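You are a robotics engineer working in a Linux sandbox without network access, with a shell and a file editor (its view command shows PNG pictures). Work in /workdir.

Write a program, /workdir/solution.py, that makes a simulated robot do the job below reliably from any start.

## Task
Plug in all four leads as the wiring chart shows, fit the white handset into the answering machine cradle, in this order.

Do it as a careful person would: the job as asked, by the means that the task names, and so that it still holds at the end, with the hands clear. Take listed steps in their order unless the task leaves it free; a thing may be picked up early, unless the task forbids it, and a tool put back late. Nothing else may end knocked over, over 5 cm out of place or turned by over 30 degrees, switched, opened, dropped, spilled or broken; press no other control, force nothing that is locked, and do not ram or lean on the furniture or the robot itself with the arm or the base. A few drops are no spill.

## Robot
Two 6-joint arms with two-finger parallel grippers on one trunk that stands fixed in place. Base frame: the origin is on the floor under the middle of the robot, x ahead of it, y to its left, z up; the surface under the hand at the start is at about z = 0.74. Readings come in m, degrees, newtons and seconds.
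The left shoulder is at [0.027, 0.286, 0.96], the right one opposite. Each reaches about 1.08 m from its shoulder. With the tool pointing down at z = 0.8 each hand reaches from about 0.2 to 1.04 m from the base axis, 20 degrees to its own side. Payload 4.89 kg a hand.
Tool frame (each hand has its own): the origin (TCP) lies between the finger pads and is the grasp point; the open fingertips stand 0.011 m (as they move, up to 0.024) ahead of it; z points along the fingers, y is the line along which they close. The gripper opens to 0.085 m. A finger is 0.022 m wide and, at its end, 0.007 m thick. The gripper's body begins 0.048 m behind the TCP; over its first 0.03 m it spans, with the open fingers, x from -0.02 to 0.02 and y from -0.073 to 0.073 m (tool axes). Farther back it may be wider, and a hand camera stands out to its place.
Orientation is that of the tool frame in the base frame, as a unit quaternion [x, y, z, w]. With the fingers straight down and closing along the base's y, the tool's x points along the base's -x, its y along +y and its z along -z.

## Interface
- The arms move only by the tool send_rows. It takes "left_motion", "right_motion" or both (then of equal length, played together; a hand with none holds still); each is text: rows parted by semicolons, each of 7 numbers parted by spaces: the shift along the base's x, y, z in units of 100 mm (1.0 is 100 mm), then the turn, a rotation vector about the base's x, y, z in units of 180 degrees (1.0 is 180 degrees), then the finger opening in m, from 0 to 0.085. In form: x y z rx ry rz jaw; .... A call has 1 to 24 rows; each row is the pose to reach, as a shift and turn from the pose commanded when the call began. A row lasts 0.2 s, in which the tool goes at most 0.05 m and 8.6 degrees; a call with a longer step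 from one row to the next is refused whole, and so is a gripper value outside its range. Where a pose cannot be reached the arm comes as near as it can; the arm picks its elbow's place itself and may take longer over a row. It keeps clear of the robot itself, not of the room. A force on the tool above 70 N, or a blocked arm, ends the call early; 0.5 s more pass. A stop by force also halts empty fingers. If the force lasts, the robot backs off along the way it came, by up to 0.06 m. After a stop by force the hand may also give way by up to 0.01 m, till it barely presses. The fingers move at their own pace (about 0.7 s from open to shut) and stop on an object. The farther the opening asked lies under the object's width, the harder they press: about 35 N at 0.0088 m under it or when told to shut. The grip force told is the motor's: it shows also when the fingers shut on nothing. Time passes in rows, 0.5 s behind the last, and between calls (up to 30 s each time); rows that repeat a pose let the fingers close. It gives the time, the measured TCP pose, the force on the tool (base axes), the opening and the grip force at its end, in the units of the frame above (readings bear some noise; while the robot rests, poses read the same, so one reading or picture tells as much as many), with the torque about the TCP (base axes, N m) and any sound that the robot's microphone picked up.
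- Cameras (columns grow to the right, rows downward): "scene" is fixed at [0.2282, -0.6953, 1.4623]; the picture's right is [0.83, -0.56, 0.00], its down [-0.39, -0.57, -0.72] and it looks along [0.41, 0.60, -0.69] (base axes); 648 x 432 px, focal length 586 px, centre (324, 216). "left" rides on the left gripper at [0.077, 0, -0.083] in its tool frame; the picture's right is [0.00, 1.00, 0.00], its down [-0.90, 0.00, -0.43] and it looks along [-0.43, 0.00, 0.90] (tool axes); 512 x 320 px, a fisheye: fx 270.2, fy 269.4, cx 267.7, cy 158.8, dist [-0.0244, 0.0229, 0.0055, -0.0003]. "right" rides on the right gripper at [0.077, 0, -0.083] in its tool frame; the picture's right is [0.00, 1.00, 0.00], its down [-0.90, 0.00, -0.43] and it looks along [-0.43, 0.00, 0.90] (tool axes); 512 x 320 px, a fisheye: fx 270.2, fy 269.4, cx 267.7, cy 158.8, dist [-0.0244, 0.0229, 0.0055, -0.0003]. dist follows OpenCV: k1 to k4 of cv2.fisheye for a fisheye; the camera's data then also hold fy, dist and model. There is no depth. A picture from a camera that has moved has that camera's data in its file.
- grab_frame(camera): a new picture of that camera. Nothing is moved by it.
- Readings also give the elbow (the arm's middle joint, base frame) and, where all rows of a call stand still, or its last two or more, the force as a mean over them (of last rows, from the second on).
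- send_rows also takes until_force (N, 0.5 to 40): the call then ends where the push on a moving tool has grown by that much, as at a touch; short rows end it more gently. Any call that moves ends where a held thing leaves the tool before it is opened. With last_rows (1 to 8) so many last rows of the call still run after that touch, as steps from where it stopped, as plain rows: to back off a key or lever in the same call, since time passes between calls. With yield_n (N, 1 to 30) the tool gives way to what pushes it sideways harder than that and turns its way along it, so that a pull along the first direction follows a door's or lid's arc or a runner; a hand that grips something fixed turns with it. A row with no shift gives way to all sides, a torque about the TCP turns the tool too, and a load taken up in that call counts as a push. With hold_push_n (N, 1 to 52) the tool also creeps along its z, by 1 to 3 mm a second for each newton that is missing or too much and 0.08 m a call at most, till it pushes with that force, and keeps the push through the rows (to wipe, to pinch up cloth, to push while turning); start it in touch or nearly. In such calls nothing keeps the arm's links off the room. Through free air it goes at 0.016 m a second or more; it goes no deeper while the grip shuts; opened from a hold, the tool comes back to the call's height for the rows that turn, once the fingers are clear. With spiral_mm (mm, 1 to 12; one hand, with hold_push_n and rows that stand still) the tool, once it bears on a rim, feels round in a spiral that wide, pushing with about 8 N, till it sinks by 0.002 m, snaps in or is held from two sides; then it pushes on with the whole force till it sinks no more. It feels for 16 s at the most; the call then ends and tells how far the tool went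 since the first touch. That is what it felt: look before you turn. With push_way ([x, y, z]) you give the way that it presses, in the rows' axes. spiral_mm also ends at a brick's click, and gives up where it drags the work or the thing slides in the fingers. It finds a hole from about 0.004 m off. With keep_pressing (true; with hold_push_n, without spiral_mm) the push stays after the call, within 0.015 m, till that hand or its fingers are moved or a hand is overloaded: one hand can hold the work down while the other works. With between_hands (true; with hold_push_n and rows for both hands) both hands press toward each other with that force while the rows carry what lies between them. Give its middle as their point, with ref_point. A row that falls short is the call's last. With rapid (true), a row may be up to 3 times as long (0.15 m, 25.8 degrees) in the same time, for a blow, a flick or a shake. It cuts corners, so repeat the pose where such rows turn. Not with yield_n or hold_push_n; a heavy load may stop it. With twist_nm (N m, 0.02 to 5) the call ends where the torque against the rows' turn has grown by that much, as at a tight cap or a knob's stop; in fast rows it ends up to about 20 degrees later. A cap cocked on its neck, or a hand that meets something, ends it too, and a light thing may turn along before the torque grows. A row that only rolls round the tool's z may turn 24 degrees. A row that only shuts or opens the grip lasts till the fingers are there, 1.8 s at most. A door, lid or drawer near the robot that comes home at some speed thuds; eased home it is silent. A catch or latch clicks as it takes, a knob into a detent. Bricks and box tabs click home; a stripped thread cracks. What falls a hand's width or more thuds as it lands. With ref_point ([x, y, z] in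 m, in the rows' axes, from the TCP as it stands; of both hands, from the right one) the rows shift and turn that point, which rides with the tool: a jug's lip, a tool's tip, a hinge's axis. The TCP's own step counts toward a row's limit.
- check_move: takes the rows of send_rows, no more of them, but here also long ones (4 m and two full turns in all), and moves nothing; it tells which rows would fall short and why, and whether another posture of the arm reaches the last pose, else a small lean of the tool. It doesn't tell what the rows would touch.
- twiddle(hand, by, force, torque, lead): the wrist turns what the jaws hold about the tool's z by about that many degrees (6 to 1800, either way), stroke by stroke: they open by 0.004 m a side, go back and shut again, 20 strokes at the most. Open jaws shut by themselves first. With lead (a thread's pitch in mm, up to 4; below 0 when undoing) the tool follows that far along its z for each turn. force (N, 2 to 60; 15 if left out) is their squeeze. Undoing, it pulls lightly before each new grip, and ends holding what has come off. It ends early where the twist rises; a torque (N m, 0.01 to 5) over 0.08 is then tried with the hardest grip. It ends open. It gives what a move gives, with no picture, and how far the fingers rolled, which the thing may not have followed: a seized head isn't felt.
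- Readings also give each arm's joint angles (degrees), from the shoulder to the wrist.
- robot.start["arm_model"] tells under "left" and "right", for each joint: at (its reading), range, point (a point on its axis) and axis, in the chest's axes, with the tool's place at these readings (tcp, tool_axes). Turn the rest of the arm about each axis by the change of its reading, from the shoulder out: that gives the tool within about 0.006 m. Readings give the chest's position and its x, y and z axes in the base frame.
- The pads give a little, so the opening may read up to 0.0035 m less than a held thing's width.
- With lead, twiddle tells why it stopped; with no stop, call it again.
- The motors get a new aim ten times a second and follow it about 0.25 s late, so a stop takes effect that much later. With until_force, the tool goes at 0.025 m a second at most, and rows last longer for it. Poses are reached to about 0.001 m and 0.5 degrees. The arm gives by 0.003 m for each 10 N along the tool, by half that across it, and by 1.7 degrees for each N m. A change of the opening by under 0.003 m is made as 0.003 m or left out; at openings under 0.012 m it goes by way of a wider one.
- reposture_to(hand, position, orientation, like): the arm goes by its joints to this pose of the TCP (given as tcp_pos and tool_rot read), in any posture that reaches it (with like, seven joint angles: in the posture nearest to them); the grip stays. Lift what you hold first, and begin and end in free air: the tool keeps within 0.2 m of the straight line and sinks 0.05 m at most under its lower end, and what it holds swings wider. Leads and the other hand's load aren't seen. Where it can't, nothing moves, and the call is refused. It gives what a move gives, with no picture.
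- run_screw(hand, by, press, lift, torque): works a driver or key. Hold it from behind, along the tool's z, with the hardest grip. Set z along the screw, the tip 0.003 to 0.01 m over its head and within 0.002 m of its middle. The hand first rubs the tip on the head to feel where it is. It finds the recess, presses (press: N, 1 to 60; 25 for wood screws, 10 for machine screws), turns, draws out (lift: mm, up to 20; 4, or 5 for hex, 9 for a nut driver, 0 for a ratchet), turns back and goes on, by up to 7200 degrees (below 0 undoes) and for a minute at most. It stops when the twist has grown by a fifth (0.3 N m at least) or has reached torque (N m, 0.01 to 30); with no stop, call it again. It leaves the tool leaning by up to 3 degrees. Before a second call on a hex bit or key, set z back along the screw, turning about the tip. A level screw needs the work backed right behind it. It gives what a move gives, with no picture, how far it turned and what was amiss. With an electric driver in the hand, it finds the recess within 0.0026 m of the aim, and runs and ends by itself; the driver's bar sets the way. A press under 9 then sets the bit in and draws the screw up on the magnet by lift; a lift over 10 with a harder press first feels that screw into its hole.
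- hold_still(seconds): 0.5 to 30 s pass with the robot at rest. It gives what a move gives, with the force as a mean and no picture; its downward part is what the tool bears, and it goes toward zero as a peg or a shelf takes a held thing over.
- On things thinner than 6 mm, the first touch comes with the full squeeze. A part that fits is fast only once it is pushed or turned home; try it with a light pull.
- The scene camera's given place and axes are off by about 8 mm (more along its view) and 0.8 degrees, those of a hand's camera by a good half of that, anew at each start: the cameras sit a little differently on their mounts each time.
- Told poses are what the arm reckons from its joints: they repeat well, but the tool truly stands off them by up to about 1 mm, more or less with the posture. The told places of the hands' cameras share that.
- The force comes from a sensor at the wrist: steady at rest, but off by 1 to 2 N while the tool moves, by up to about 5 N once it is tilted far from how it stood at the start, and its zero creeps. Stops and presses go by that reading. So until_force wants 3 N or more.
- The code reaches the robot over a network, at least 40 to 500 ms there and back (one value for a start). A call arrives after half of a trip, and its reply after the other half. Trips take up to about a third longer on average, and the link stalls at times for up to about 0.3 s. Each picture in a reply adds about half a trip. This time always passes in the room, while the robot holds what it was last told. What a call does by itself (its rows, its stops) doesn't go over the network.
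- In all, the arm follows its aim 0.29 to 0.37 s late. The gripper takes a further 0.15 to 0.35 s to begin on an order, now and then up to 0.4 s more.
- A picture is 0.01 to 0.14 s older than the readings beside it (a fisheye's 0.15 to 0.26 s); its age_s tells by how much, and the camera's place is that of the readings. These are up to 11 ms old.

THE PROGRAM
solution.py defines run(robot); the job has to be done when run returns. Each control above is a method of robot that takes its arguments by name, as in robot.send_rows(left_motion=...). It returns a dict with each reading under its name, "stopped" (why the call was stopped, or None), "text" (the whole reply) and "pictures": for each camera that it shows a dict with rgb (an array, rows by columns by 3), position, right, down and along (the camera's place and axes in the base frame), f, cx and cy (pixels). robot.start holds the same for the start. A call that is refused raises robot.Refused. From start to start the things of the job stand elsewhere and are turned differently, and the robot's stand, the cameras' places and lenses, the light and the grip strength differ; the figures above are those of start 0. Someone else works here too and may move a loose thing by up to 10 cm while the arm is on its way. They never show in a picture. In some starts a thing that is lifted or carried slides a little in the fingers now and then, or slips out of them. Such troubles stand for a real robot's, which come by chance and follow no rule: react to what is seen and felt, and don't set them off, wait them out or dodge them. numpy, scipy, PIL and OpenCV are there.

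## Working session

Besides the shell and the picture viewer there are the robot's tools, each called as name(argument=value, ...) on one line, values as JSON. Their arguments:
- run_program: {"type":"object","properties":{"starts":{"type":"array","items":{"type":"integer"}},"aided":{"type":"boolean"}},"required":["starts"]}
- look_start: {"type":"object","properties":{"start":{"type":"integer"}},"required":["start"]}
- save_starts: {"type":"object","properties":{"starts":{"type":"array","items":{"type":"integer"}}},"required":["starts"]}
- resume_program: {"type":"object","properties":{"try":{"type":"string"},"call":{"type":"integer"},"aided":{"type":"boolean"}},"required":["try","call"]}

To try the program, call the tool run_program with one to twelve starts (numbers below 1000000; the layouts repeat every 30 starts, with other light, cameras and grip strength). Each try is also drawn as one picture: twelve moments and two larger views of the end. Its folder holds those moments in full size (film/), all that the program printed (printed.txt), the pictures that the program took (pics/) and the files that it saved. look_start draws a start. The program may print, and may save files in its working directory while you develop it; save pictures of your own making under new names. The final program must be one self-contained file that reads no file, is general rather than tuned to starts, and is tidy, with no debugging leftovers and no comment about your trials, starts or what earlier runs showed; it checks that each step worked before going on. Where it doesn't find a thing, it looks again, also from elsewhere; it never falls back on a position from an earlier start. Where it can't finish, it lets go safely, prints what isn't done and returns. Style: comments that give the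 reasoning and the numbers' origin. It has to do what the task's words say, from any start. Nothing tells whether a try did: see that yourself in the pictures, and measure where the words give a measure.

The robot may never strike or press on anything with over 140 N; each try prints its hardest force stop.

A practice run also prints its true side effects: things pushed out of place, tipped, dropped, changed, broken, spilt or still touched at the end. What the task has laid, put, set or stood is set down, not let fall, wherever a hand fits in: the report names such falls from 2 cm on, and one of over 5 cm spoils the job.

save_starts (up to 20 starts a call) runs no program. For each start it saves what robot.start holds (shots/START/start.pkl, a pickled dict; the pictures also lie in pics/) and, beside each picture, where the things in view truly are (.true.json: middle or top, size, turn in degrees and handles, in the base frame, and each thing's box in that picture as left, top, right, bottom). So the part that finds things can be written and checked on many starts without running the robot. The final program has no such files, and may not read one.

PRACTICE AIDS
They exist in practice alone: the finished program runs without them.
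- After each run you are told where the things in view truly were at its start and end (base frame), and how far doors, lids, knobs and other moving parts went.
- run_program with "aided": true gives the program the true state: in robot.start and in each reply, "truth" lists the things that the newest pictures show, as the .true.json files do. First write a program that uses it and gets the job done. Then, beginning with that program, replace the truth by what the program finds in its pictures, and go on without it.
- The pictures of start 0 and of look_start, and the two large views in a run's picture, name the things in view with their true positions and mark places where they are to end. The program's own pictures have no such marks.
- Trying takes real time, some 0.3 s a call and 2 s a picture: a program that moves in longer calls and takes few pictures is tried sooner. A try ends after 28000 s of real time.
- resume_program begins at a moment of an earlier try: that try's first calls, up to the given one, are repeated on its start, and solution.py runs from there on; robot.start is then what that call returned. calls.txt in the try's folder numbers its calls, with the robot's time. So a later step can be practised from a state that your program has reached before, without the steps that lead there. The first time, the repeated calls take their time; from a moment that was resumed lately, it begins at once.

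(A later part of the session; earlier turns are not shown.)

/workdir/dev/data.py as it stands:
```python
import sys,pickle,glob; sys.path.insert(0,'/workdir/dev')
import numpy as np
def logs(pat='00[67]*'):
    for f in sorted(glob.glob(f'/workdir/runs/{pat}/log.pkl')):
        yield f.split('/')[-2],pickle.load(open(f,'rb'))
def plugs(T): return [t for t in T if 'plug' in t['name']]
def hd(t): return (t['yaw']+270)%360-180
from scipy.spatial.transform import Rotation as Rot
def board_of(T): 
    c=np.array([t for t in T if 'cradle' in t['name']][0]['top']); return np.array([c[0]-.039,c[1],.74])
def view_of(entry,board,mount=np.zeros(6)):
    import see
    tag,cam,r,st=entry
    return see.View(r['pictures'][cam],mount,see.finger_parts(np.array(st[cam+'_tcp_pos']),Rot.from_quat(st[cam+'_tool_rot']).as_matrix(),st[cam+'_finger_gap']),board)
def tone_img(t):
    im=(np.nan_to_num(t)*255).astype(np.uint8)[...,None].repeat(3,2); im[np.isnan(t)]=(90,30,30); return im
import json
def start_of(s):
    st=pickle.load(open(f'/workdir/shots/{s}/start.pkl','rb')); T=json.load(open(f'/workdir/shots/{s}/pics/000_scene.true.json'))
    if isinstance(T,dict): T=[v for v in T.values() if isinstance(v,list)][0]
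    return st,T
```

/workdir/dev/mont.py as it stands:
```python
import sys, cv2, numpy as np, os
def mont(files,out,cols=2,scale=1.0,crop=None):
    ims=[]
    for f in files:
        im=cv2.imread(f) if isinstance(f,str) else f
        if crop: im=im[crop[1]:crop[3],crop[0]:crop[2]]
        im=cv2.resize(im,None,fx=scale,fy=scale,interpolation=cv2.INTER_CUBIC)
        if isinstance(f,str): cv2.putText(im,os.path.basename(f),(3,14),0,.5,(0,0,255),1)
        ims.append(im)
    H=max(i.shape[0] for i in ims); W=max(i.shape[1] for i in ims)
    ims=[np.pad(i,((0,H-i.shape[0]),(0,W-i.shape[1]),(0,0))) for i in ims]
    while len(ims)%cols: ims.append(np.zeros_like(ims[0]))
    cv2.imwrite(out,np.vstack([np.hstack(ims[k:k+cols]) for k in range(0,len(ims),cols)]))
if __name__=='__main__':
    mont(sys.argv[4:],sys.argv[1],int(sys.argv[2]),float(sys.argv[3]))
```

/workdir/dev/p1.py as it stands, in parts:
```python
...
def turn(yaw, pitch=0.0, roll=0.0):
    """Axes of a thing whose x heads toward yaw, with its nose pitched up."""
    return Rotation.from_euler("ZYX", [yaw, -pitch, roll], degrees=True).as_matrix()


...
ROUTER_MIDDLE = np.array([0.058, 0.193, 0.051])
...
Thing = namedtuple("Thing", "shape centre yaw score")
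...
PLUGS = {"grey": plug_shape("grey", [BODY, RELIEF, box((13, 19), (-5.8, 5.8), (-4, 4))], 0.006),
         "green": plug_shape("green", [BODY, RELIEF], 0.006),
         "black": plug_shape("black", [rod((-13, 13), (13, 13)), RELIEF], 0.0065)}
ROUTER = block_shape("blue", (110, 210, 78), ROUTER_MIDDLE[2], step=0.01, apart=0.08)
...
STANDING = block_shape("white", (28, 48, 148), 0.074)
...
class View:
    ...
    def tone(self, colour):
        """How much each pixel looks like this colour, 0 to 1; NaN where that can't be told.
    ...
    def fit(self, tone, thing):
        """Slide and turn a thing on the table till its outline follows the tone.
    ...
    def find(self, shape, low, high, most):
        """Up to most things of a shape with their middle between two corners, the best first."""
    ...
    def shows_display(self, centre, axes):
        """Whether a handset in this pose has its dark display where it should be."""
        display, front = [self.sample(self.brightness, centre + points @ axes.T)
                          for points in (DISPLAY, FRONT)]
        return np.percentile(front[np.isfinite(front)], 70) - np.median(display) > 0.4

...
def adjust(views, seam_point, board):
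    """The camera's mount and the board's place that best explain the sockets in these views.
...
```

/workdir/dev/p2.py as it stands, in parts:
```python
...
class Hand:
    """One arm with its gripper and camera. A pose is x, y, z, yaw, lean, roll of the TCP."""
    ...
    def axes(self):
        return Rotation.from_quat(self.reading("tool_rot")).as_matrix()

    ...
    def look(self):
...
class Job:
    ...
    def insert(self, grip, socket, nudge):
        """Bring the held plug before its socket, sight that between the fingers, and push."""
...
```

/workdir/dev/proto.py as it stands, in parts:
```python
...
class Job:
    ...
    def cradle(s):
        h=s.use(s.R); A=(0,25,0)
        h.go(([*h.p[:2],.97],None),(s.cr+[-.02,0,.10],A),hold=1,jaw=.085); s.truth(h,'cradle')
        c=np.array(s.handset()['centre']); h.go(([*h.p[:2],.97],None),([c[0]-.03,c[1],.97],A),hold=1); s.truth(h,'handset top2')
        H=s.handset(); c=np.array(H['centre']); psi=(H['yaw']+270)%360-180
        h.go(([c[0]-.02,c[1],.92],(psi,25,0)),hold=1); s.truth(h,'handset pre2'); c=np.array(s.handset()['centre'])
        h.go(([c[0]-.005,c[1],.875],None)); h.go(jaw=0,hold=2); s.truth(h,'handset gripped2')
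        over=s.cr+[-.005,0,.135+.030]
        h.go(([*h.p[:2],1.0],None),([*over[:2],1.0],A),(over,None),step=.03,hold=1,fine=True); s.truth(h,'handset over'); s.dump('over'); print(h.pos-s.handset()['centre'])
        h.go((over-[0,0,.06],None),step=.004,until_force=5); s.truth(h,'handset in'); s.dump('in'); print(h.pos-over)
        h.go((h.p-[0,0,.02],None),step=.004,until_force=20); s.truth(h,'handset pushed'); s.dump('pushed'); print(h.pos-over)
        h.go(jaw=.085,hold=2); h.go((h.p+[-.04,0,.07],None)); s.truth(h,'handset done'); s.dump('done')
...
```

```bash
        plugs = self.hand.look().find(plug.shape, plug.centre - within, plug.centre + within, 2)
        return plugs[0] if plugs and plugs[0].score > 0.6 else None

    def grasp_plug(self, plug, goal):
        """Take a plug off the table with the arm that suits it and its goal. None if missed."""
        yaw, _ = self.grasp_yaw(plug)
        above = [*(plug.centre + 0.03 * heading(yaw))[:2], 0.895, yaw, 10, 0]
        hand = self.nearest_hand(above, [*goal[:2], 0.85, 0, LEAN, 0])
        hand.travel(above, PLUG_JAW)
        plug = self.look_again(plug, 0.03)  # from nearly straight above: right along its axis
        if plug is None:
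            return None
        yaw, twist = self.grasp_yaw(plug)
        skew = abs(plug.yaw + twist - yaw)  # a plug taken askew turns into line as the jaws shut
        jaw = PLUG_JAW + 0.03 * np.sin(np.radians(skew))
        tcp = np.r_[(plug.centre - BEHIND * heading(yaw) * (twist == 0))[:2], TABLE + TIP_HEIGHT]
        way_in = tool_axes(yaw, LEAN, 0)[:, 2]
        hand.go([*(tcp - 0.065 * way_in), yaw, LEAN, 0], jaw=jaw, rest=1)
        # From in line with the fingers: right sideways. The two looks differ along the plug if
        # it rides on a cord, by 0.6 of its rise, and by far more if it has been moved.
        near = self.look_again(plug, 0.03)
        along, aside, _ = (near.centre - plug.centre) @ turn(yaw) if near else (0.005, 0, 0)
        if np.hypot(along, aside) > 0.015:
            return None
        tcp += aside * heading(yaw + 90)
        hand.go(tcp - 0.065 * way_in)
        if hand.go(tcp - 0.003 * way_in, step=0.005, until_force=4):
            hand.sink(tcp[2] - 0.004)
        rise = hand.place[2] - tcp[2]
        hand.shift(0.0015 * UP)  # lest the fingers, which advance as they shut, rub on the table
        if not hand.squeeze():
            hand.go(jaw=PLUG_JAW, rest=2)
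            return None
        true = (twist == 0 and skew < 10 and abs(along) < 0.0045 and rise < 0.0025
                and abs(hand.reading("finger_gap") - width(plug.shape)) < 0.0018)
        return Grip(plug, twist, hand.place[2] - plug.centre[2], true)

    def carry_plug(self, grip, spots, height):
        """Carry the plug over (x, y, yaw) from the board. False if it snagged or got away."""
        hand = self.hand
        way = [[*(hand.board[:2] + [x, y]), height, np.clip(yaw + grip.twist, -110, 110), LEAN, 0]
               for x, y, yaw in spots]
        # A dragged cord pulls with a few newtons; more means it is caught or at its end.
        return hand.go([*hand.aim[:2], height], *way, step=0.02, until_force=12) and hand.holding

    def lay_plug(self, grip, *spots):
        """Lay the plug at the last of the spots, or where it snags. None if it got away."""
        hand = self.hand
        self.carry_plug(grip, spots, 0.795)
        held = hand.holding
        if held:
            hand.sink(TABLE + TIP_HEIGHT - 0.004)
            hand.shift(0.001 * UP)
        hand.go(jaw=PLUG_JAW + 0.004, rest=2)
        centre = hand.place + BEHIND * heading(hand.aim[3]) * (grip.twist == 0)
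        centre[2] = grip.plug.centre[2]
        return grip.plug._replace(centre=centre, yaw=wrap(hand.aim[3] - grip.twist)) if held else None

    def plug_in(self, plug, socket, via):
        """Get a plug into a socket; one that sits badly in the fingers is laid down and retaken."""
        y = SOCKETS[socket][0]
        for nudge, x in (0, -0.06), (0, -0.08), (0.0012, -0.06), (-0.0012, -0.09):
            grip = self.grasp_plug(plug, socket_place(self.board, socket))
            if grip is None:
                return
            if grip.true:
                # At 0.83 the plug passes 1 cm over the cords that are plugged in.
                if not (self.carry_plug(grip, via, 0.80)
                        and self.carry_plug(grip, [(-0.058, y, 0)], 0.83)):
                    self.lay_plug(grip)
                    return
                via = []
                if self.insert(grip, socket, nudge):
                    return
            plug = self.lay_plug(grip, *via, (x - 0.04 * (grip.twist != 0), y, 0))
            via = []
            if plug is None:
                return

    def insert(self, grip, socket, nudge):
        """Bring the held plug before its socket, sight that between the fingers, and push."""
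        hand = self.hand
        home = socket_place(hand.board, socket) + [-0.013 - BEHIND, 0, grip.height + nudge]
        hand.go(home - [0.032, 0, 0], step=0.02, rest=1)  # the tip is 12 mm long at most
        seen = hand.look().socket(hand.board, socket, 0.003, rim=0.001)
        if seen is not None:
            home[1] = seen[1]
        hand.go(home - [0.018, 0, 0])
        return hand.holding and self.push(socket, home)

    def push(self, socket, home):
        """Push till the plug snaps in and let go, or back it out again."""
        hand = self.hand
        for force in 8, 30, 40:
            # Aim past home by what the arm and the pads give under that force.
            hand.go(home + [0.008 + 0.0005 * force, 0, 0], step=0.004, until_force=force)
            if "snap" in hand.reply["text"]:
                self.plugged.add(socket)
                hand.go(jaw=PLUG_JAW + 0.004, rest=2)
                hand.shift([-0.012, 0, 0.05], step=0.01, until_force=8)
                return True
            if not hand.holding:
                break
        hand.go(home - [0.035, 0, 0], step=0.01)
        return False

    def press_home(self, lead, socket):
        """Take hold of a plug that hangs in its socket and push it on, or else lay it down."""
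        home = socket_place(self.board, socket) + [-0.013 - BEHIND, 0, 0.019]
        above = [*(home + [-0.022, 0, 0.06]), 0, LEAN, 0]
        hand = self.nearest_hand(above)
        hand.travel(above, PLUG_JAW)
        hand.go(home - [0.006, 0, 0], step=0.005, until_force=4)
        if not (hand.squeeze() and self.push(socket, home - [0.003, 0, 0])):
            shape = PLUGS[lead.colour]
            plug = Thing(shape, np.r_[home[:2], TABLE + shape.height], 0, 0)
            self.lay_plug(Grip(plug, 0, 0.019, False), (-0.06, SOCKETS[socket][0], 0))

    # The handset

    def spot_handset(self, place):
        """The likeliest handset in a look from above a place, or None."""
        hand = self.use(self.right)
        hand.travel([place[0] + 0.055, place[1], 1.0, 0, 0, 0])  # the camera rides 77 mm behind
        view = hand.look()
        finds = [thing for shape in (STANDING, FLAT, ON_EDGE)
                 for thing in view.find(shape, place - 0.22, place + 0.22, 2)]
        return max((thing for thing in finds if thing.score > 0.5),
                   key=lambda thing: thing.score, default=None)

    def find_handset(self):
        """Seen from aside a standing handset can pass for a lying one: two looks have to agree."""
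        lookouts = (-0.14, -0.4), (-0.12, -0.15), (0.04, -0.42), (-0.12, 0.1), (-0.12, 0.33)
        for place in [self.handset_place] + [self.board + [x, y, 0] for x, y in lookouts]:
            last = self.spot_handset(place)
            for _ in range(3):
                handset = last and self.spot_handset(last.centre)
                if (handset and handset.shape is last.shape
                        and np.linalg.norm(handset.centre - last.centre) < 0.006):
                    return handset
                last = handset
        return None

    def ready_handset(self, clear_of):
        """Have the handset stand right of y = clear_of, keypad to the robot, and return it."""
        hand = self.right
        for _ in range(8):
            handset = self.find_handset()
            if handset is None:
                return None
            if handset.shape is not STANDING:
                self.stand_up(handset)
                continue
            self.handset_place = handset.centre
            # Face its nearer broad side: if that shows no display, the other one has it.
            yaw = (handset.yaw + 90) % 180 - 90
            hand.travel([*(handset.centre - 0.025 * heading(yaw))[:2], TRAVEL, yaw, 25, 0])
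            view = hand.look()
            if not self.still_there(view, handset):
                continue
            if view.shows_display(handset.centre, turn(yaw, roll=180)):
                self.lay_over(handset._replace(yaw=yaw))
            elif not view.shows_display(handset.centre, turn(yaw)):
                self.park(handset._replace(yaw=wrap(yaw + 180)))
            elif abs(yaw) > 50 or handset.centre[1] - self.board[1] > clear_of:
                self.park(handset._replace(yaw=yaw))
            else:
                return handset._replace(yaw=yaw)
        return None

    @staticmethod
    def still_there(view, handset):
        """False where the view shows that the handset has been moved."""
        now = view.fit(view.tone("white"), handset)
        return not (now.score < 0.4 or np.linalg.norm(now.centre - handset.centre) > 0.008)

    def grasp_handset(self, pose, span):
        """Come down on the handset from above and shut on a span of it."""
        hand = self.right
        hand.go([*pose[:2], hand.aim[2], *pose[3:]], jaw=min(span + 0.026, OPEN))
        if (hand.go(pose, step=0.01, until_force=4) and hand.squeeze()
                and abs(hand.reading("finger_gap") - span) < 0.004):
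            return True
        hand.go(jaw=min(span + 0.026, OPEN), rest=2)
        return False

    def set_down(self, lowest):
        """Lower what the right hand holds till the table bears it, and let go."""
        hand = self.right
        if hand.holding:
            hand.sink(lowest)
        hand.go(jaw=OPEN, rest=2)

    def park(self, handset):
        """Stand the handset at its parking place with the keypad to the robot."""
        hand = self.right
        # Grip the pair of sides that keeps the wrist within a quarter turn before and after.
        quarters = min(range(-2, 3), key=lambda k: max(abs(handset.yaw - 90 * k), abs(90 * k)))
        x, y, _ = handset.centre
        pose = [x, y, 0.870, handset.yaw - 90 * quarters, 0, 0]  # the pads just below its top
        hand.travel([x, y, TRAVEL, *pose[3:]])
        if self.still_there(hand.look(), handset) and self.grasp_handset(
                pose, 0.028 if quarters % 2 else 0.048):
            goal = self.board + PARKING
            # Lifted by 2 cm it passes over plugs, but has to go round the board.
            clear = min(x, self.board[0] - 0.07) if y - self.board[1] > -0.35 else x
            hand.go([x, y, 0.89], [clear, y, 0.89], [*goal[:2], 0.89, -90 * quarters, 0, 0],
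                    step=0.03, until_force=8)
            self.handset_place = hand.place
            self.set_down(0.86)

    def stand_up(self, handset):
        """Lay a fallen handset along y in the open, then raise it by its top end."""
        raise Unfinished("the handset lies")

    def lay_over(self, handset):
        raise Unfinished("the handset is upside down")

    def cradle(self, handset):
        """Carry the standing handset to the cradle and seat it. True if it stays there."""
        hand = self.right
        # With the hand leaning by 25 degrees its camera sees the whole keypad.
        pose = [*(handset.centre - 0.005 * heading(handset.yaw))[:2], 0.872, handset.yaw, 25, 0]
        if not self.grasp_handset(pose, 0.048):
            return False
        # The fingers have centred it. From here on its keys tell how it slides between them.
        aside = heading(hand.pose[3] + 90)
        centre = handset.centre + aside * ((hand.place - handset.centre) @ aside)
        reference = hand.look(), centre, turn(hand.pose[3])
        held = (centre - hand.place) @ hand.axes, hand.axes.T @ reference[2]
        floor = hand.board + CRADLE_FLOOR

        def locate():
            """The middle of the handset's foot and its pitch, or None if it isn't recognised."""
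            centre, axes, match = hand.look().follow_front(
                reference, hand.place + hand.axes @ held[0], hand.axes @ held[1])
            foot = centre - STANDING.height * axes[:, 2]
            return (foot, np.degrees(np.arcsin(axes[2, 0]))) if match > 0.75 else None

        def steer(goal):
            """Bring the foot to a goal with the handset upright. False if that can't be seen."""
            for _ in range(4):
                if not (seen := hand.holding and locate()):
                    return False
                foot, pitch = seen
                if np.abs(foot - goal)[[0, 2]].max() < 0.0012 and abs(pitch) < 1.5:
                    break
                x, _, z = goal + turn(0, -pitch) @ (hand.place - foot)
                hand.go([x, goal[1], z, 0, hand.pose[4] - pitch, 0], step=0.02, rest=1)
            return True

        def seated():
            seen = locate()
            return bool(seen) and np.abs(seen[0] - floor).max() < 0.005 and abs(seen[1]) < 6

        hover = floor + (CRADLE_DEPTH + 0.018) * UP
        height = pose[2] - TABLE + hover[2]
        hand.go([*pose[:2], height], [self.board[0] - 0.06, floor[1], height, 0, 25, 0],
                step=0.03, rest=1)
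        for nudge in 0, 0.002, -0.002:
            if not steer(hover + [nudge, 0, 0]):
                break
            hand.sink(hand.aim[2] - 0.055)
            hand.shift(-0.02 * UP, step=0.004, until_force=15)  # home against the contacts
            if seated():
                hand.go(jaw=OPEN, rest=2)
                stays = seated()
                hand.shift([-0.04, 0, 0.07])
                return stays
            hand.shift(0.03 * UP, step=0.01, rest=1)
        if hand.holding:  # back to the table, for a fresh grip
            goal = self.board + PARKING
            hand.go([*hand.aim[:2], height + 0.02], [*goal[:2], height + 0.02], [*goal[:2], 0.92])
        self.set_down(0.86)
        return False


def run(robot):
    job = Job(robot)
    try:
        job.work()
    except (Unfinished, robot.Refused) as reason:
        print(f"Stopped: {reason}")
    for hand in job.left, job.right:
        job.retire(hand)
    undone = job.left_undone()
    print("Not done: " + "; ".join(undone) if undone else "All leads and the handset are in.")
E
cat > dev/tail.py <<'E'


# ---- development only
import sys as _sys, time as _time, pickle as _pickle, traceback as _tb
np.set_printoptions(precision=4, suppress=True, linewidth=220)
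_LOG = []; _TXT = []; _J = {}
def _say(*a): _TXT.append(' '.join(str(x) for x in a))
def _fmt(x):
    if isinstance(x, Thing):
        b = _J['job'].board if _J['job'].board is not None else np.zeros(3)
        n = {id(STANDING): 'stand', id(FLAT): 'flat', id(ON_EDGE): 'edge'}.get(id(x.shape), x.shape.colour)
        return f"{n}({x.centre[0]-b[0]:.4f},{x.centre[1]-b[1]:.4f},{x.yaw:.0f},s{x.score:.2f})"
    if isinstance(x, Grip): return f"Grip({_fmt(x.plug)},tw{x.twist},h{x.height:.4f},{x.true})"
    if isinstance(x, Lead): return x.sockets[0]
    if isinstance(x, Shape): return x.colour
    if isinstance(x, Hand): return x.side
    if isinstance(x, View): return 'view'
    if isinstance(x, (list, tuple)): return '[' + ','.join(_fmt(y) for y in x) + ']'
    if isinstance(x, np.ndarray): return str(np.round(x, 4).tolist()) if x.size < 10 and x.ndim == 1 else f'pitch{np.degrees(np.arcsin(x[2,0])):.1f}' if x.shape == (3, 3) else 'arr'
    if isinstance(x, float): return f'{x:.4g}'
    return str(x)
def _trace(cls, name, pre=True):
    f = getattr(cls, name)
    def g(self, *a, **k):
        if pre: _say('>>', name, _fmt(a))
        r = f(self, *a, **k); _say('<<', name, _fmt(r)); _J.setdefault('n', {}); _J['n'][name] = _J['n'].get(name, 0) + 1
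        return r
    setattr(cls, name, g)
for _n in 'calibrate empty_sockets make_room_for_green connect loose_plugs grasp_plug lay_plug plug_in insert press_home find_handset ready_handset grasp_handset park stand_up lay_over cradle'.split(): _trace(Job, _n)
for _n in 'look_again spot_handset carry_plug'.split(): _trace(Job, _n, False)
for _n in 'find follow_front shows_display'.split(): _trace(View, _n, False)
_init = Job.__init__
def _init2(self, robot): _J['job'] = self; _init(self, robot)
Job.__init__ = _init2
class _Proxy:
    def __init__(s, r):
        s.r = r; s.start = {k: v for k, v in r.start.items() if k != 'truth'}; s.Refused = r.Refused; s.last = s.start; s.n = 0; s.ev = []
        s.T = r.start.get('truth'); s.dump()
    def dump(s):
        if not s.T: return
        c = [t for t in s.T if 'cradle' in t['name']]
        if c: s.b = np.array(c[0]['top']) - [.039, 0, 0]
        if hasattr(s, 'b'):
            t = '      T ' + ' '.join(f"{t['name'][:3] if 'green' not in t['name'] else 'grn'}({t['centre'][0]-s.b[0]:.3f},{t['centre'][1]-s.b[1]:.3f},{t['centre'][2]:.3f},{(t['yaw']+270)%360-180:.0f},{t['tilt']})" for t in s.T if 'plug' in t['name'] or 'handset' in t['name'])
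            old = getattr(s, 'old', '').split(); s.old = t
            new = [w for w in t.split() if w not in old]
            if new: _say('      T', *new)
    def who(s):
        f = _sys._getframe(2)
        while f and (f.f_code.co_name in ('look', 'go', 'send', 'shift', 'travel', 'sink', 'squeeze', '<genexpr>', 'g')): f = f.f_back
        return f.f_code.co_name
    def send_rows(s, **k):
        r = s.r.send_rows(**k); s.last = r; s.n += 1
        h = 'left' if 'left_motion' in k else 'right'; b = _J['job'].board if _J['job'].board is not None else np.zeros(3)
        extra = [l.replace("the force on the tool changed by as much as was asked", "FORCE").split('; the commanded')[0][:140] for l in r['text'].split('\n') if not l.startswith(('left_', 'right_', 'chest', 'clock', 'left j', 'right j'))]
        for e in extra:
            if 'FORCE' not in e and 'snap' not in e and 'truth' not in e: s.ev.append(f"{s.n}:{s.who()}:{e[:70]}")
        yaw, roll, pitch = Rotation.from_matrix(Rotation.from_quat(r[h + '_tool_rot']).as_matrix() @ DOWN).as_euler("ZXY", degrees=True)
        _say(f"    c{s.n} t{r['clock']} {h[0]} {s.who()}", np.array(r[h + '_tcp_pos']) - [b[0], b[1], 0], f'{yaw:.0f} {-pitch:.0f}', 'F', r[h + '_ft_force'], 'gap', r[h + '_finger_gap'], extra or '')
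        return {a: v for a, v in r.items() if a != 'truth'}
    def grab_frame(s, camera):
        r = s.r.grab_frame(camera=camera); s.n += 1; h = getattr(_J['job'], camera)
        _say(f'    c{s.n} pic{len(_LOG)} {s.who()}')
        _LOG.append((s.who(), camera, r, {**{k: v for k, v in s.last.items() if k != 'pictures'}, 'mount': h.mount, 'board': h.board}))
        s.T = r.get('truth'); s.dump()
        return {a: v for a, v in r.items() if a != 'truth'}
_run = run
def run(robot):
    t = _time.time(); p = _Proxy(robot)
    try: _run(p)
    except Exception: print(_tb.format_exc()[-900:]); _say(_tb.format_exc())
    finally:
        j = _J['job']
        _say('boards', j.left.board, j.right.board, getattr(p, 'b', None), j.left.mount, j.right.mount)
        _pickle.dump(_LOG, open('log.pkl', 'wb')); open('trace.txt', 'w').write('\n'.join(_TXT) + '\n')
        n = _J.get('n', {})
        print(f"real {_time.time()-t:.0f} cpu {_time.process_time():.0f} sim {p.last['clock']} pics {len(_LOG)}", {k: n.get(k, 0) for k in ('grasp_plug', 'insert', 'lay_plug', 'park', 'cradle')}, p.ev[:6])
E
cat > dev/build.sh <<'E'
#!/bin/bash
cd /workdir
cat dev/p1.py dev/p2.py > dev/final.py
if [ "$1" = final ]; then cp dev/final.py solution.py; else cat dev/final.py dev/tail.py $1 > solution.py; fi
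python -m py_compile solution.py && wc -l solution.py && awk 'length>100{print FILENAME": "FNR}' dev/final.py
E
chmod +x dev/build.sh; dev/build.sh; python -m pyflakes dev/final.py 2>&1 | head
```

```text
1107 solution.py
dev/final.py: 695
dev/final.py: 734
dev/final.py: 800
python3.13: No module named pyflakes
```

```bash
cd /workdir; cat > /tmp/t3.py <<'E'
import sys,time; sys.path.insert(0,'/workdir/dev')
from data import logs,plugs,hd,board_of,start_of; from final import *; import pickle
np.set_printoptions(precision=4,suppress=True,linewidth=200)
class Rb:
    def __init__(s,e): s.start=e[3]; s.e=e
    def grab_frame(s,camera): return s.e[2]
def V(e,b,m=np.zeros(6)):
    h=Hand(Rb(e),e[1]); h.board=b; h.mount=m; return h.look(),h
for name,L in logs('007_start[12]*'):
    b=board_of(L[0][2]['truth']); t=time.time()
    for cam in 'right','left':
        vs=[V(e,None) for e in L if e[1]==cam and e[0] in('calib','shut')]; h=vs[-1][1]
        r=adjust([v for v,_ in vs],h.place+h.axes@[.011,0,0],b+[.012,-.008,0]); print(name,cam,r[0],r[1]-b,round(time.time()-t,1))
        if cam=='right': m,bb=r
    v=V(L[15],None)[0]; print([(x.centre-ROUTER_MIDDLE-b,round(x.yaw),round(x.score,2)) for x in v.find(ROUTER,(.45,-.4),(1.15,.7),1)],round(time.time()-t,1))
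    for e in L:
        if e[0] in('handset top2','handset pre2'):
            T=[t for t in e[2]['truth'] if 'handset' in t['name']][0]; v=V(e,bb,m)[0]; c=np.array(T['centre']); f=v.fit(v.tone('white'),Thing(STANDING,c,hd(T),0))
            print(v.shows_display(c,turn(hd(T))),v.shows_display(c,turn(hd(T),roll=180)),f.centre-c,f.score)
    e=L[22]; v=V(e,r[1],r[0])[0]
    for c in PLUGS: print(c,[(np.round(x.centre-b,3)[:2].tolist(),round(x.yaw),round(x.score,2)) for x in v.find(PLUGS[c],b+[-.3,0,0],b+[-.02,.55,0],6)],round(time.time()-t,1))
E
python /tmp/t3.py 2>&1 | cut -c1-220 | head -50
```

```text
007_start1 right [-0.0003  0.0009  0.0061  0.0009  0.0048 -0.0004] [-0.0021 -0.0006 -0.0003] 1.4
007_start1 left [-0.0067  0.0055  0.0024 -0.0071  0.0014 -0.0009] [-0.0016 -0.0007  0.0004] 2.8
[(array([-0.0043,  0.007 ,  0.    ]), 0, np.float32(0.65))] 3.0
True False [-0.0011 -0.0005  0.    ] 0.97495866
True False [-0.0008 -0.0007  0.    ] 0.9607545
grey [([-0.111, 0.384], 0, np.float32(0.9)), ([-0.11, 0.456], 2, np.float32(0.85))] 3.5
green [] 3.6
black [([-0.098, 0.151], -7, np.float32(0.94)), ([-0.109, 0.225], -4, np.float32(0.54)), ([-0.149, 0.158], 173, np.float32(0.35)), ([-0.154, 0.231], 172, np.float32(0.34))] 3.9
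007_start13 right [ 0.0059  0.0018  0.0067  0.0019  0.0054 -0.0034] [-0.0012 -0.0005  0.0002] 1.3
007_start13 left [-0.0032 -0.0006 -0.0003  0.0037  0.0041 -0.0065] [-0.0007 -0.0008  0.0006] 2.7
[(array([0.0001, 0.006 , 0.    ]), -1, np.float32(0.8))] 2.9
True False [-0.0003 -0.      0.    ] 0.9794589
True False [0.0008 0.0002 0.    ] 0.9722564
grey [([-0.155, 0.349], 13, np.float32(0.94)), ([-0.14, 0.278], 12, np.float32(0.91))] 3.6
green [([-0.097, -0.011], 22, np.float32(0.97)), ([-0.127, 0.055], 22, np.float32(0.95)), ([-0.162, 0.042], -167, np.float32(0.06))] 3.7
black [([-0.086, 0.11], -1, np.float32(0.96)), ([-0.112, 0.183], -4, np.float32(0.53)), ([-0.132, 0.184], -4, np.float32(0.4)), ([-0.148, 0.185], -4, np.float32(0.4))] 4.0
007_start19 right [-0.006  -0.0011  0.0071 -0.0058 -0.0022 -0.    ] [ 0.0003  0.0001 -0.0001] 1.2
007_start19 left [ 0.0002 -0.0057  0.0004 -0.0095  0.0079 -0.0151] [-0.0001 -0.0006  0.0009] 2.6
[(array([-0.0154,  0.0063,  0.    ]), -1, np.float32(0.73))] 2.7
True False [ 0.0007 -0.0004  0.    ] 0.9612456
True False [ 0.0012 -0.0005  0.    ] 0.9412939
grey [([-0.236, 0.304], -33, np.float32(0.95)), ([-0.2, 0.367], -32, np.float32(0.93))] 3.4
green [([-0.136, 0.018], 32, np.float32(0.97))] 3.6
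black [([-0.139, 0.1], -26, np.float32(0.96)), ([-0.106, 0.163], -27, np.float32(0.95)), ([-0.203, 0.132], 156, np.float32(0.38))] 3.8
007_start2 right [-0.003   0.0015 -0.006   0.0047 -0.0036  0.001 ] [-0.0029  0.0001 -0.0001] 1.3
007_start2 left [-0.001   0.0012  0.0026  0.0031  0.0119 -0.0026] [-0.0006 -0.0004  0.    ] 2.6
[(array([-0.0183,  0.0048,  0.    ]), -1, np.float32(0.76))] 2.8
True False [-0.0022  0.0011  0.    ] 0.9687061
True False [-0.0014  0.0014  0.    ] 0.9637246
grey [([-0.165, 0.338], 1, np.float32(0.93)), ([-0.166, 0.411], 1, np.float32(0.9)), ([-0.24, 0.337], -178, np.float32(0.31))] 3.4
green [([-0.152, 0.064], 24, np.float32(0.96))] 3.6
black [([-0.079, 0.276], -31, np.float32(0.96)), ([-0.117, 0.216], -32, np.float32(0.96)), ([-0.172, 0.324], 157, np.float32(0.43)), ([-0.223, 0.334], 174, np.float32(0.43))] 3.9
007_start21 right [ 0.0034 -0.0012  0.0041 -0.0083  0.0035 -0.0027] [-0.0028 -0.0002 -0.0002] 1.3
007_start21 left [ 0.0047  0.0024 -0.0019  0.0058  0.001   0.0052] [-0.0026 -0.0002 -0.0001] 2.6
[(array([-0.0037, -0.0032,  0.    ]), -2, np.float32(0.88))] 2.8
True False [-0.0019  0.0001  0.    ] 0.9329082
True False [-0.0015 -0.      0.    ] 0.8591176
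grey [([-0.106, 0.332], -23, np.float32(0.91)), ([-0.077, 0.398], -24, np.float32(0.85)), ([-0.138, 0.345], 162, np.float32(0.12))] 3.4
green [([-0.11, 0.053], 1, np.float32(0.95))] 3.5
black [([-0.15, 0.196], -4, np.float32(0.95)), ([-0.157, 0.125], -6, np.float32(0.95)), ([-0.214, 0.131], 174, np.float32(0.42)), ([-0.195, 0.129], 172, np.float32(0.41))] 3.7
007_start28 right [-0.0011 -0.0035  0.0072  0.0011 -0.0022 -0.003 ] [-0.0027 -0.001  -0.    ] 1.3
007_start28 left [ 0.0047 -0.0008 -0.0141  0.0039  0.0049  0.0041] [-0.0021 -0.0011  0.0005] 2.6
[(array([ 0.0049, -0.005 ,  0.    ]), 1, np.float32(0.9))] 2.8
True False [-0.0015 -0.0007  0.    ] 0.9370017
True False [-0.0009 -0.0005  0.    ] 0.86370975
grey [([-0.115, 0.392], -21, np.float32(0.89)), ([-0.24, 0.445], -45, np.float32(0.19)), ([-0.152, 0.406], 169, np.float32(0.06))] 3.4
green [([-0.096, 0.045], 12, np.float32(0.97)), ([-0.109, 0.041], 169, np.float32(0.53)), ([-0.201, 0.022], -155, np.float32(0.16)), ([-0.17, 0.032], -172, np.float32(0.15)), ([-0.249, 0.002], -129, np.float32(0.13))] 3.
black [([-0.128, 0.165], -27, np.float32(0.96)), ([-0.161, 0.101], -28, np.float32(0.95)), ([-0.217, 0.131], 154, np.float32(0.43))] 3.9
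```

run_program(starts=[30,32,58,59], aided=true)

```text
start 30: the program ran to its end; ended at 589 s after 297 calls; force stops 0; side effects: none; picture: runs/010_start30/film.png
truly, at the start (base frame, m): grey lead middle [0.512, 0.328, 0.742]; grey plug middle [0.616, 0.291, 0.746], turned -128.0 degrees; grey plug middle [0.571, 0.235, 0.746], turned -128.0 degrees; green lead middle [0.57, -0.11, 0.743]; green plug middle [0.644, -0.029, 0.746], turned -61.0 degrees; green plug middle [0.678, -0.092, 0.746], turned -61.0 degrees; black lead middle [0.582, 0.064, 0.743]; black plug middle [0.677, 0.118, 0.746], turned -79.0 degrees; black plug middle [0.69, 0.048, 0.746], turned -80.0 degrees; black lead middle [0.61, -0.194, 0.743]; black plug middle [0.706, -0.143, 0.746], turned -82.0 degrees; black plug middle [0.717, -0.214, 0.746], turned -82.0 degrees; white handset middle [0.589, -0.467, 0.814], turned -33.0 degrees; answering machine cradle top [0.836, -0.086, 0.824], turned -90.0 degrees
truly, at the end (base frame, m): grey lead middle [0.685, 0.241, 0.766]; grey plug middle [0.784, 0.304, 0.788], turned -90.0 degrees; grey plug middle [0.784, 0.179, 0.788], turned -90.0 degrees; green lead middle [0.692, 0.017, 0.765]; green plug middle [0.784, 0.109, 0.788], turned -90.0 degrees; green plug middle [0.784, -0.074, 0.788], turned -90.0 degrees; black lead middle [0.72, -0.105, 0.78]; black plug middle [0.782, 0.039, 0.788], turned -90.0 degrees; black plug middle [0.782, -0.251, 0.788], turned -91.0 degrees; black lead middle [0.691, -0.229, 0.764]; black plug middle [0.782, -0.138, 0.788], turned -90.0 degrees; black plug middle [0.782, -0.321, 0.788], turned -90.0 degrees; white handset middle [0.589, -0.467, 0.814], turned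 -33.0 degrees; answering machine cradle top [0.836, -0.086, 0.824], turned -90.0 degrees
Not done: the handset is not in its cradle
real 606 cpu 13 sim 589.3 pics 88 {'grasp_plug': 9, 'insert': 8, 'lay_plug': 1, 'park': 0, 'cradle': 0} ['43:spot_handset:right hand out of reach, approached as far as the arm can: row 5 (row ', '240:spot_handset:right hand out of reach, approached as far as the arm can: row 5 (row ', '258:spot_handset:right hand out of reach, approached as far as the arm can: row 5 (row ', '276:spot_handset:right hand out of reach, approached as far as the arm can: row 5 (row ', '294:spot_handset:right hand out of reach, approached as far as the arm can: row 5 (row ']

start 32: the program ran to its end; ended at 860 s after 490 calls; force stops 0; side effects: none; picture: runs/010_start32/film.png
truly, at the start (base frame, m): grey lead middle [0.352, 0.325, 0.743]; grey plug middle [0.456, 0.361, 0.746], turned -90.0 degrees; grey plug middle [0.456, 0.289, 0.746], turned -90.0 degrees; green lead middle [0.371, -0.055, 0.743]; green plug middle [0.469, 0.015, 0.746], turned -66.0 degrees; green plug middle [0.471, -0.066, 0.746], turned -69.0 degrees; black lead middle [0.43, 0.241, 0.743]; black plug middle [0.54, 0.226, 0.746], turned -122.0 degrees; black plug middle [0.503, 0.165, 0.746], turned -122.0 degrees; black lead middle [0.44, -0.139, 0.743]; black plug middle [0.544, -0.1, 0.746], turned -83.0 degrees; black plug middle [0.54, -0.171, 0.746], turned -90.0 degrees; white handset middle [0.525, -0.386, 0.814], turned 89.0 degrees; answering machine cradle top [0.659, -0.05, 0.824], turned -90.0 degrees
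truly, at the end (base frame, m): grey lead middle [0.506, 0.272, 0.777]; grey plug middle [0.607, 0.339, 0.788], turned -90.0 degrees; grey plug middle [0.607, 0.214, 0.788], turned -90.0 degrees; green lead middle [0.515, 0.053, 0.765]; green plug middle [0.607, 0.145, 0.788], turned -90.0 degrees; green plug middle [0.607, -0.038, 0.788], turned -91.0 degrees; black lead middle [0.544, -0.07, 0.78]; black plug middle [0.605, 0.074, 0.788], turned -90.0 degrees; black plug middle [0.605, -0.215, 0.788], turned -91.0 degrees; black lead middle [0.515, -0.194, 0.763]; black plug middle [0.605, -0.102, 0.787], turned -90.0 degrees; black plug middle [0.605, -0.285, 0.787], turned -90.0 degrees; white handset middle [0.659, -0.051, 0.898], turned -90.0 degrees; answering machine cradle top [0.659, -0.05, 0.824], turned -90.0 degrees
All leads and the handset are in.
real 1035 cpu 25 sim 860.1 pics 112 {'grasp_plug': 27, 'insert': 8, 'lay_plug': 16, 'park': 1, 'cradle': 1} []

start 58: the program ran to its end; ended at 620 s after 294 calls; force stops 0; side effects: none; picture: runs/010_start58/film.png
truly, at the start (base frame, m): grey lead middle [0.601, 0.52, 0.743]; grey plug middle [0.711, 0.514, 0.746], turned -112.0 degrees; grey plug middle [0.684, 0.447, 0.746], turned -112.0 degrees; green lead middle [0.609, 0.042, 0.744]; green plug middle [0.703, 0.102, 0.746], turned -75.0 degrees; green plug middle [0.717, 0.031, 0.746], turned -77.0 degrees; black lead middle [0.561, 0.234, 0.743]; black plug middle [0.669, 0.22, 0.746], turned -117.0 degrees; black plug middle [0.637, 0.156, 0.746], turned -117.0 degrees; black lead middle [0.516, 0.004, 0.742]; black plug middle [0.622, -0.018, 0.747], turned -126.0 degrees; black plug middle [0.585, -0.081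, 0.746], turned -122.0 degrees; white handset middle [0.752, -0.192, 0.814], turned -112.0 degrees; answering machine cradle top [0.836, 0.056, 0.824], turned -90.0 degrees
truly, at the end (base frame, m): grey lead middle [0.685, 0.383, 0.766]; grey plug middle [0.784, 0.445, 0.788], turned -90.0 degrees; grey plug middle [0.784, 0.32, 0.788], turned -90.0 degrees; green lead middle [0.731, 0.112, 0.78]; green plug middle [0.784, 0.25, 0.788], turned -88.0 degrees; green plug middle [0.784, 0.068, 0.788], turned -91.0 degrees; black lead middle [0.72, 0.037, 0.783]; black plug middle [0.782, 0.181, 0.788], turned -90.0 degrees; black plug middle [0.782, -0.109, 0.788], turned -91.0 degrees; black lead middle [0.698, -0.078, 0.764]; black plug middle [0.782, 0.004, 0.788], turned -90.0 degrees; black plug middle [0.782, -0.179, 0.788], turned -91.0 degrees; white handset middle [0.836, 0.055, 0.898], turned -90.0 degrees; answering machine cradle top [0.836, 0.056, 0.824], turned -90.0 degrees
All leads and the handset are in.
real 743 cpu 17 sim 620.1 pics 72 {'grasp_plug': 11, 'insert': 9, 'lay_plug': 3, 'park': 1, 'cradle': 1} []

start 59: the program ran to its end; ended at 519 s after 261 calls; force stops 0; side effects: none; picture: runs/010_start59/film.png
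truly, at the start (base frame, m): grey lead middle [0.577, 0.227, 0.743]; grey plug middle [0.675, 0.278, 0.746], turned -82.0 degrees; grey plug middle [0.686, 0.207, 0.746], turned -82.0 degrees; green lead middle [0.559, -0.093, 0.743]; green plug middle [0.668, -0.082, 0.746], turned -104.0 degrees; green plug middle [0.652, -0.152, 0.746], turned -104.0 degrees; black lead middle [0.605, 0.086, 0.743]; black plug middle [0.713, 0.073, 0.746], turned -116.0 degrees; black plug middle [0.681, 0.009, 0.746], turned -116.0 degrees; black lead middle [0.591, -0.238, 0.743]; black plug middle [0.7, -0.236, 0.746], turned -108.0 degrees; black plug middle [0.677, -0.304, 0.746], turned -108.0 degrees; white handset middle [0.759, -0.22, 0.814], turned 131.0 degrees; answering machine cradle top [0.836, -0.157, 0.824], turned -90.0 degrees
truly, at the end (base frame, m): grey lead middle [0.685, 0.171, 0.766]; grey plug middle [0.784, 0.234, 0.788], turned -90.0 degrees; grey plug middle [0.784, 0.108, 0.788], turned -90.0 degrees; green lead middle [0.692, -0.054, 0.765]; green plug middle [0.784, 0.039, 0.788], turned -90.0 degrees; green plug middle [0.784, -0.145, 0.788], turned -90.0 degrees; black lead middle [0.72, -0.176, 0.779]; black plug middle [0.782, -0.032, 0.787], turned -90.0 degrees; black plug middle [0.782, -0.321, 0.788], turned -91.0 degrees; black lead middle [0.691, -0.3, 0.763]; black plug middle [0.782, -0.209, 0.787], turned -90.0 degrees; black plug middle [0.782, -0.391, 0.787], turned -90.0 degrees; white handset middle [0.837, -0.158, 0.898], turned -90.0 degrees; answering machine cradle top [0.836, -0.157, 0.824], turned -90.0 degrees
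All leads and the handset are in.
real 577 cpu 17 sim 518.6 pics 69 {'grasp_plug': 9, 'insert': 8, 'lay_plug': 1, 'park': 1, 'cradle': 1} []
```

```bash
cd /workdir; grep -E "^(<<|>>)" runs/010_start30/trace.txt | head -40 | cut -c1-200; echo; grep -E "^(<<|>>|      T)" runs/010_start32/trace.txt | grep -v "<< find" | sed -n 15,110p | cut -c1-200
```

```text
<< find [blue(0.8512,0.1162,0,s0.88)]
>> calibrate [left,0.24]
<< calibrate None
>> calibrate [right,-0.1]
<< calibrate None
>> ready_handset []
>> find_handset []
<< find []
<< find []
<< find []
<< spot_handset None
<< find []
<< find []
<< find []
<< spot_handset None
<< find []
<< find []
<< find []
<< spot_handset None
<< find []
<< find []
<< find []
<< spot_handset None
<< find []
<< find []
<< find []
<< spot_handset None
<< find []
<< find []
<< find []
<< spot_handset None
<< find_handset None
<< ready_handset None
>> connect [LINE]
>> loose_plugs [LINE,2]
<< find [grey(-0.2221,0.3189,-39,s0.96),grey(-0.1795,0.3775,-37,s0.95)]
<< loose_plugs [grey(-0.1795,0.3775,-37,s0.95),grey(-0.2221,0.3189,-39,s0.96)]
>> plug_in [grey(-0.2221,0.3189,-39,s0.96),DSL,[]]
>> grasp_plug [grey(-0.2221,0.3189,-39,s0.96),[0.7946, 0.1788, 0.7878]]
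<< find [grey(-0.2247,0.3211,-38,s0.92)]

<< park None
>> find_handset []
      T whi(-0.121,-0.461,0.814,0,0)
<< spot_handset stand(-0.1208,-0.4596,0,s0.99)
<< spot_handset stand(-0.1204,-0.4597,0,s0.97)
<< shows_display False
<< shows_display True
<< ready_handset stand(-0.1204,-0.4597,0,s0.97)
>> connect [LINE]
>> loose_plugs [LINE,2]
<< loose_plugs [grey(-0.1633,0.4118,1,s0.93),grey(-0.1625,0.3394,1,s0.96)]
>> plug_in [grey(-0.1625,0.3394,1,s0.96),DSL,[]]
>> grasp_plug [grey(-0.1625,0.3394,1,s0.96),[0.6177, 0.2134, 0.7871]]
<< look_again grey(-0.1633,0.3397,0,s0.91)
<< look_again grey(-0.1638,0.3398,-0,s0.89)
<< grasp_plug Grip(grey(-0.1633,0.3397,0,s0.91),tw0,h0.0240,False)
>> lay_plug [Grip(grey(-0.1633,0.3397,0,s0.91),tw0,h0.0240,False),[-0.06,0.265,0]]
<< carry_plug True
<< lay_plug grey(-0.0507,0.2652,0,s0.91)
>> grasp_plug [grey(-0.0507,0.2652,0,s0.91),[0.6177, 0.2134, 0.7871]]
      T gre(-0.160,0.412,0.746,35,90) gre(-0.064,0.250,0.746,-7,90) bla(-0.080,0.277,0.746,-36,90) bla(-0.113,0.212,0.746,-32,90)
<< look_again grey(-0.0621,0.2516,-7,s0.93)
<< look_again grey(-0.0612,0.2514,-7,s0.92)
<< grasp_plug None
<< plug_in None
>> loose_plugs [LINE,2]
      T gre(-0.064,0.251,0.746,-7,90)
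<< loose_plugs [grey(-0.1592,0.4119,35,s0.94),grey(-0.0619,0.2512,-8,s0.94)]
>> plug_in [grey(-0.0619,0.2512,-8,s0.94),DSL,[]]
>> grasp_plug [grey(-0.0619,0.2512,-8,s0.94),[0.6177, 0.2134, 0.7871]]
<< look_again grey(-0.0626,0.2523,-7,s0.92)
<< look_again grey(-0.0608,0.2522,-7,s0.92)
<< grasp_plug None
<< plug_in None
>> loose_plugs [LINE,2]
      T gre(-0.065,0.248,0.746,-7,90) bla(-0.080,0.277,0.746,-35,90)
<< loose_plugs [grey(-0.1593,0.4115,35,s0.94),grey(-0.0630,0.2481,-8,s0.94)]
>> plug_in [grey(-0.0630,0.2481,-8,s0.94),DSL,[]]
>> grasp_plug [grey(-0.0630,0.2481,-8,s0.94),[0.6177, 0.2134, 0.7871]]
<< look_again grey(-0.0640,0.2495,-8,s0.93)
<< look_again grey(-0.0627,0.2497,-7,s0.92)
<< grasp_plug Grip(grey(-0.0640,0.2495,-8,s0.93),tw0,h0.0307,False)
>> lay_plug [Grip(grey(-0.0640,0.2495,-8,s0.93),tw0,h0.0307,False),[-0.06,0.265,0]]
<< carry_plug True
<< lay_plug grey(-0.0517,0.2662,0,s0.93)
>> grasp_plug [grey(-0.0517,0.2662,0,s0.93),[0.6177, 0.2134, 0.7871]]
      T gre(-0.159,0.412,0.746,36,90) gre(-0.063,0.248,0.746,-8,90) bla(-0.078,0.276,0.746,-36,90) bla(-0.110,0.211,0.746,-32,90)
<< look_again grey(-0.0614,0.2495,-8,s0.93)
<< look_again grey(-0.0602,0.2495,-8,s0.92)
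<< grasp_plug None
<< plug_in None
>> loose_plugs [LINE,2]
      T gre(-0.064,0.247,0.746,-7,90) bla(-0.078,0.276,0.746,-35,90)
<< loose_plugs [grey(-0.1590,0.4118,37,s0.94),grey(-0.0617,0.2473,-8,s0.93)]
>> plug_in [grey(-0.0617,0.2473,-8,s0.93),DSL,[]]
>> grasp_plug [grey(-0.0617,0.2473,-8,s0.93),[0.6177, 0.2134, 0.7871]]
<< look_again grey(-0.0623,0.2485,-7,s0.93)
<< look_again grey(-0.0595,0.2480,-7,s0.94)
<< grasp_plug Grip(grey(-0.0623,0.2485,-7,s0.93),tw0,h0.0310,False)
>> lay_plug [Grip(grey(-0.0623,0.2485,-7,s0.93),tw0,h0.0310,False),[-0.06,0.265,0]]
<< carry_plug True
<< lay_plug grey(-0.0515,0.2651,0,s0.93)
>> grasp_plug [grey(-0.0515,0.2651,0,s0.93),[0.6177, 0.2134, 0.7871]]
      T gre(-0.159,0.412,0.746,39,90) gre(-0.072,0.248,0.746,-4,90) bla(-0.076,0.275,0.746,-34,90) bla(-0.109,0.211,0.746,-32,90)
<< look_again grey(-0.0709,0.2494,-4,s0.93)
<< look_again grey(-0.0688,0.2495,-4,s0.95)
<< grasp_plug Grip(grey(-0.0709,0.2494,-4,s0.93),tw0,h0.0290,False)
>> lay_plug [Grip(grey(-0.0709,0.2494,-4,s0.93),tw0,h0.0290,False),[-0.08,0.265,0]]
<< carry_plug True
<< lay_plug grey(-0.0712,0.2658,0,s0.93)
>> grasp_plug [grey(-0.0712,0.2658,0,s0.93),[0.6177, 0.2134, 0.7871]]
      T gre(-0.072,0.264,0.758,2,96) bla(-0.076,0.275,0.746,-33,90)
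<< look_again grey(-0.0671,0.2641,0,s0.89)
<< look_again grey(-0.0597,0.2646,-1,s0.84)
<< grasp_plug Grip(grey(-0.0671,0.2641,0,s0.89),tw0,h0.0342,False)
>> lay_plug [Grip(grey(-0.0671,0.2641,0,s0.89),tw0,h0.0342,False),[-0.06,0.265,0]]
<< carry_plug True
<< lay_plug grey(-0.0512,0.2650,-0,s0.89)
>> grasp_plug [grey(-0.0512,0.2650,-0,s0.89),[0.6177, 0.2134, 0.7871]]
      T gre(-0.064,0.254,0.746,-4,90) bla(-0.074,0.277,0.746,-32,90)
<< look_again grey(-0.0627,0.2552,-4,s0.92)
<< look_again grey(-0.0623,0.2555,-4,s0.88)
<< grasp_plug Grip(grey(-0.0627,0.2552,-4,s0.92),tw0,h0.0315,False)
>> lay_plug [Grip(grey(-0.0627,0.2552,-4,s0.92),tw0,h0.0315,False),[-0.09,0.265,0]]
<< carry_plug True
<< lay_plug grey(-0.0816,0.2656,-0,s0.92)
<< plug_in None
>> loose_plugs [LINE,2]
      T gre(-0.159,0.412,0.746,41,90) gre(-0.081,0.263,0.756,4,96) bla(-0.073,0.277,0.746,-32,90)
<< loose_plugs [grey(-0.1590,0.4112,41,s0.93),grey(-0.0774,0.2602,-2,s0.92)]
>> plug_in [grey(-0.0774,0.2602,-2,s0.92),DSL,[]]
>> grasp_plug [grey(-0.0774,0.2602,-2,s0.92),[0.6177, 0.2134, 0.7871]]
<< look_again grey(-0.0781,0.2638,1,s0.91)
<< look_again grey(-0.0699,0.2645,2,s0.85)
<< grasp_plug Grip(grey(-0.0781,0.2638,1,s0.91),tw0,h0.0301,False)
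>> lay_plug [Grip(grey(-0.0781,0.2638,1,s0.91),tw0,h0.0301,False),[-0.06,0.265,0]]
```

```bash
cd /workdir; cat > dev/lg2.py <<'E'
import sys,pickle,glob; sys.path.insert(0,'/workdir/dev')
import numpy as np, cv2
from mont import mont
import final
from data import tone_img, hd, board_of
class Rb:
    def __init__(s,e): s.start=e[3]; s.e=e
    def grab_frame(s,camera): return s.e[2]
def load(run): return pickle.load(open(sorted(glob.glob(f'/workdir/runs/*{run}'))[-1]+'/log.pkl','rb'))
def V(e):
    h=final.Hand(Rb(e),e[1]); h.board=e[3]['board']; h.mount=e[3]['mount']; return h.look()
def show(run,idx,cols=3,scale=.9,tone=None,out='/workdir/view/a.png'):
    L=load(run); ims=[]
    for i in idx:
        e=L[i]; im=e[2]['pictures'][e[1]]['rgb'][:,:,::-1].copy(); cv2.putText(im,f'{i} {e[1]} {e[0]}',(3,14),0,.5,(0,0,255),1); ims.append(im)
        if tone: ims.append(tone_img(V(e).tone(tone)))
    mont(ims,out,cols,scale)
if __name__=='__main__':
    a=sys.argv; tone=a[3] if len(a)>3 else None
    show(a[1],[int(x) for x in a[2].split(',')],4 if tone else 3,.7 if tone else .9,tone)
E
python dev/lg2.py 010_start30 15,16,17,18,19,20 white
```

```text
(no output)
```

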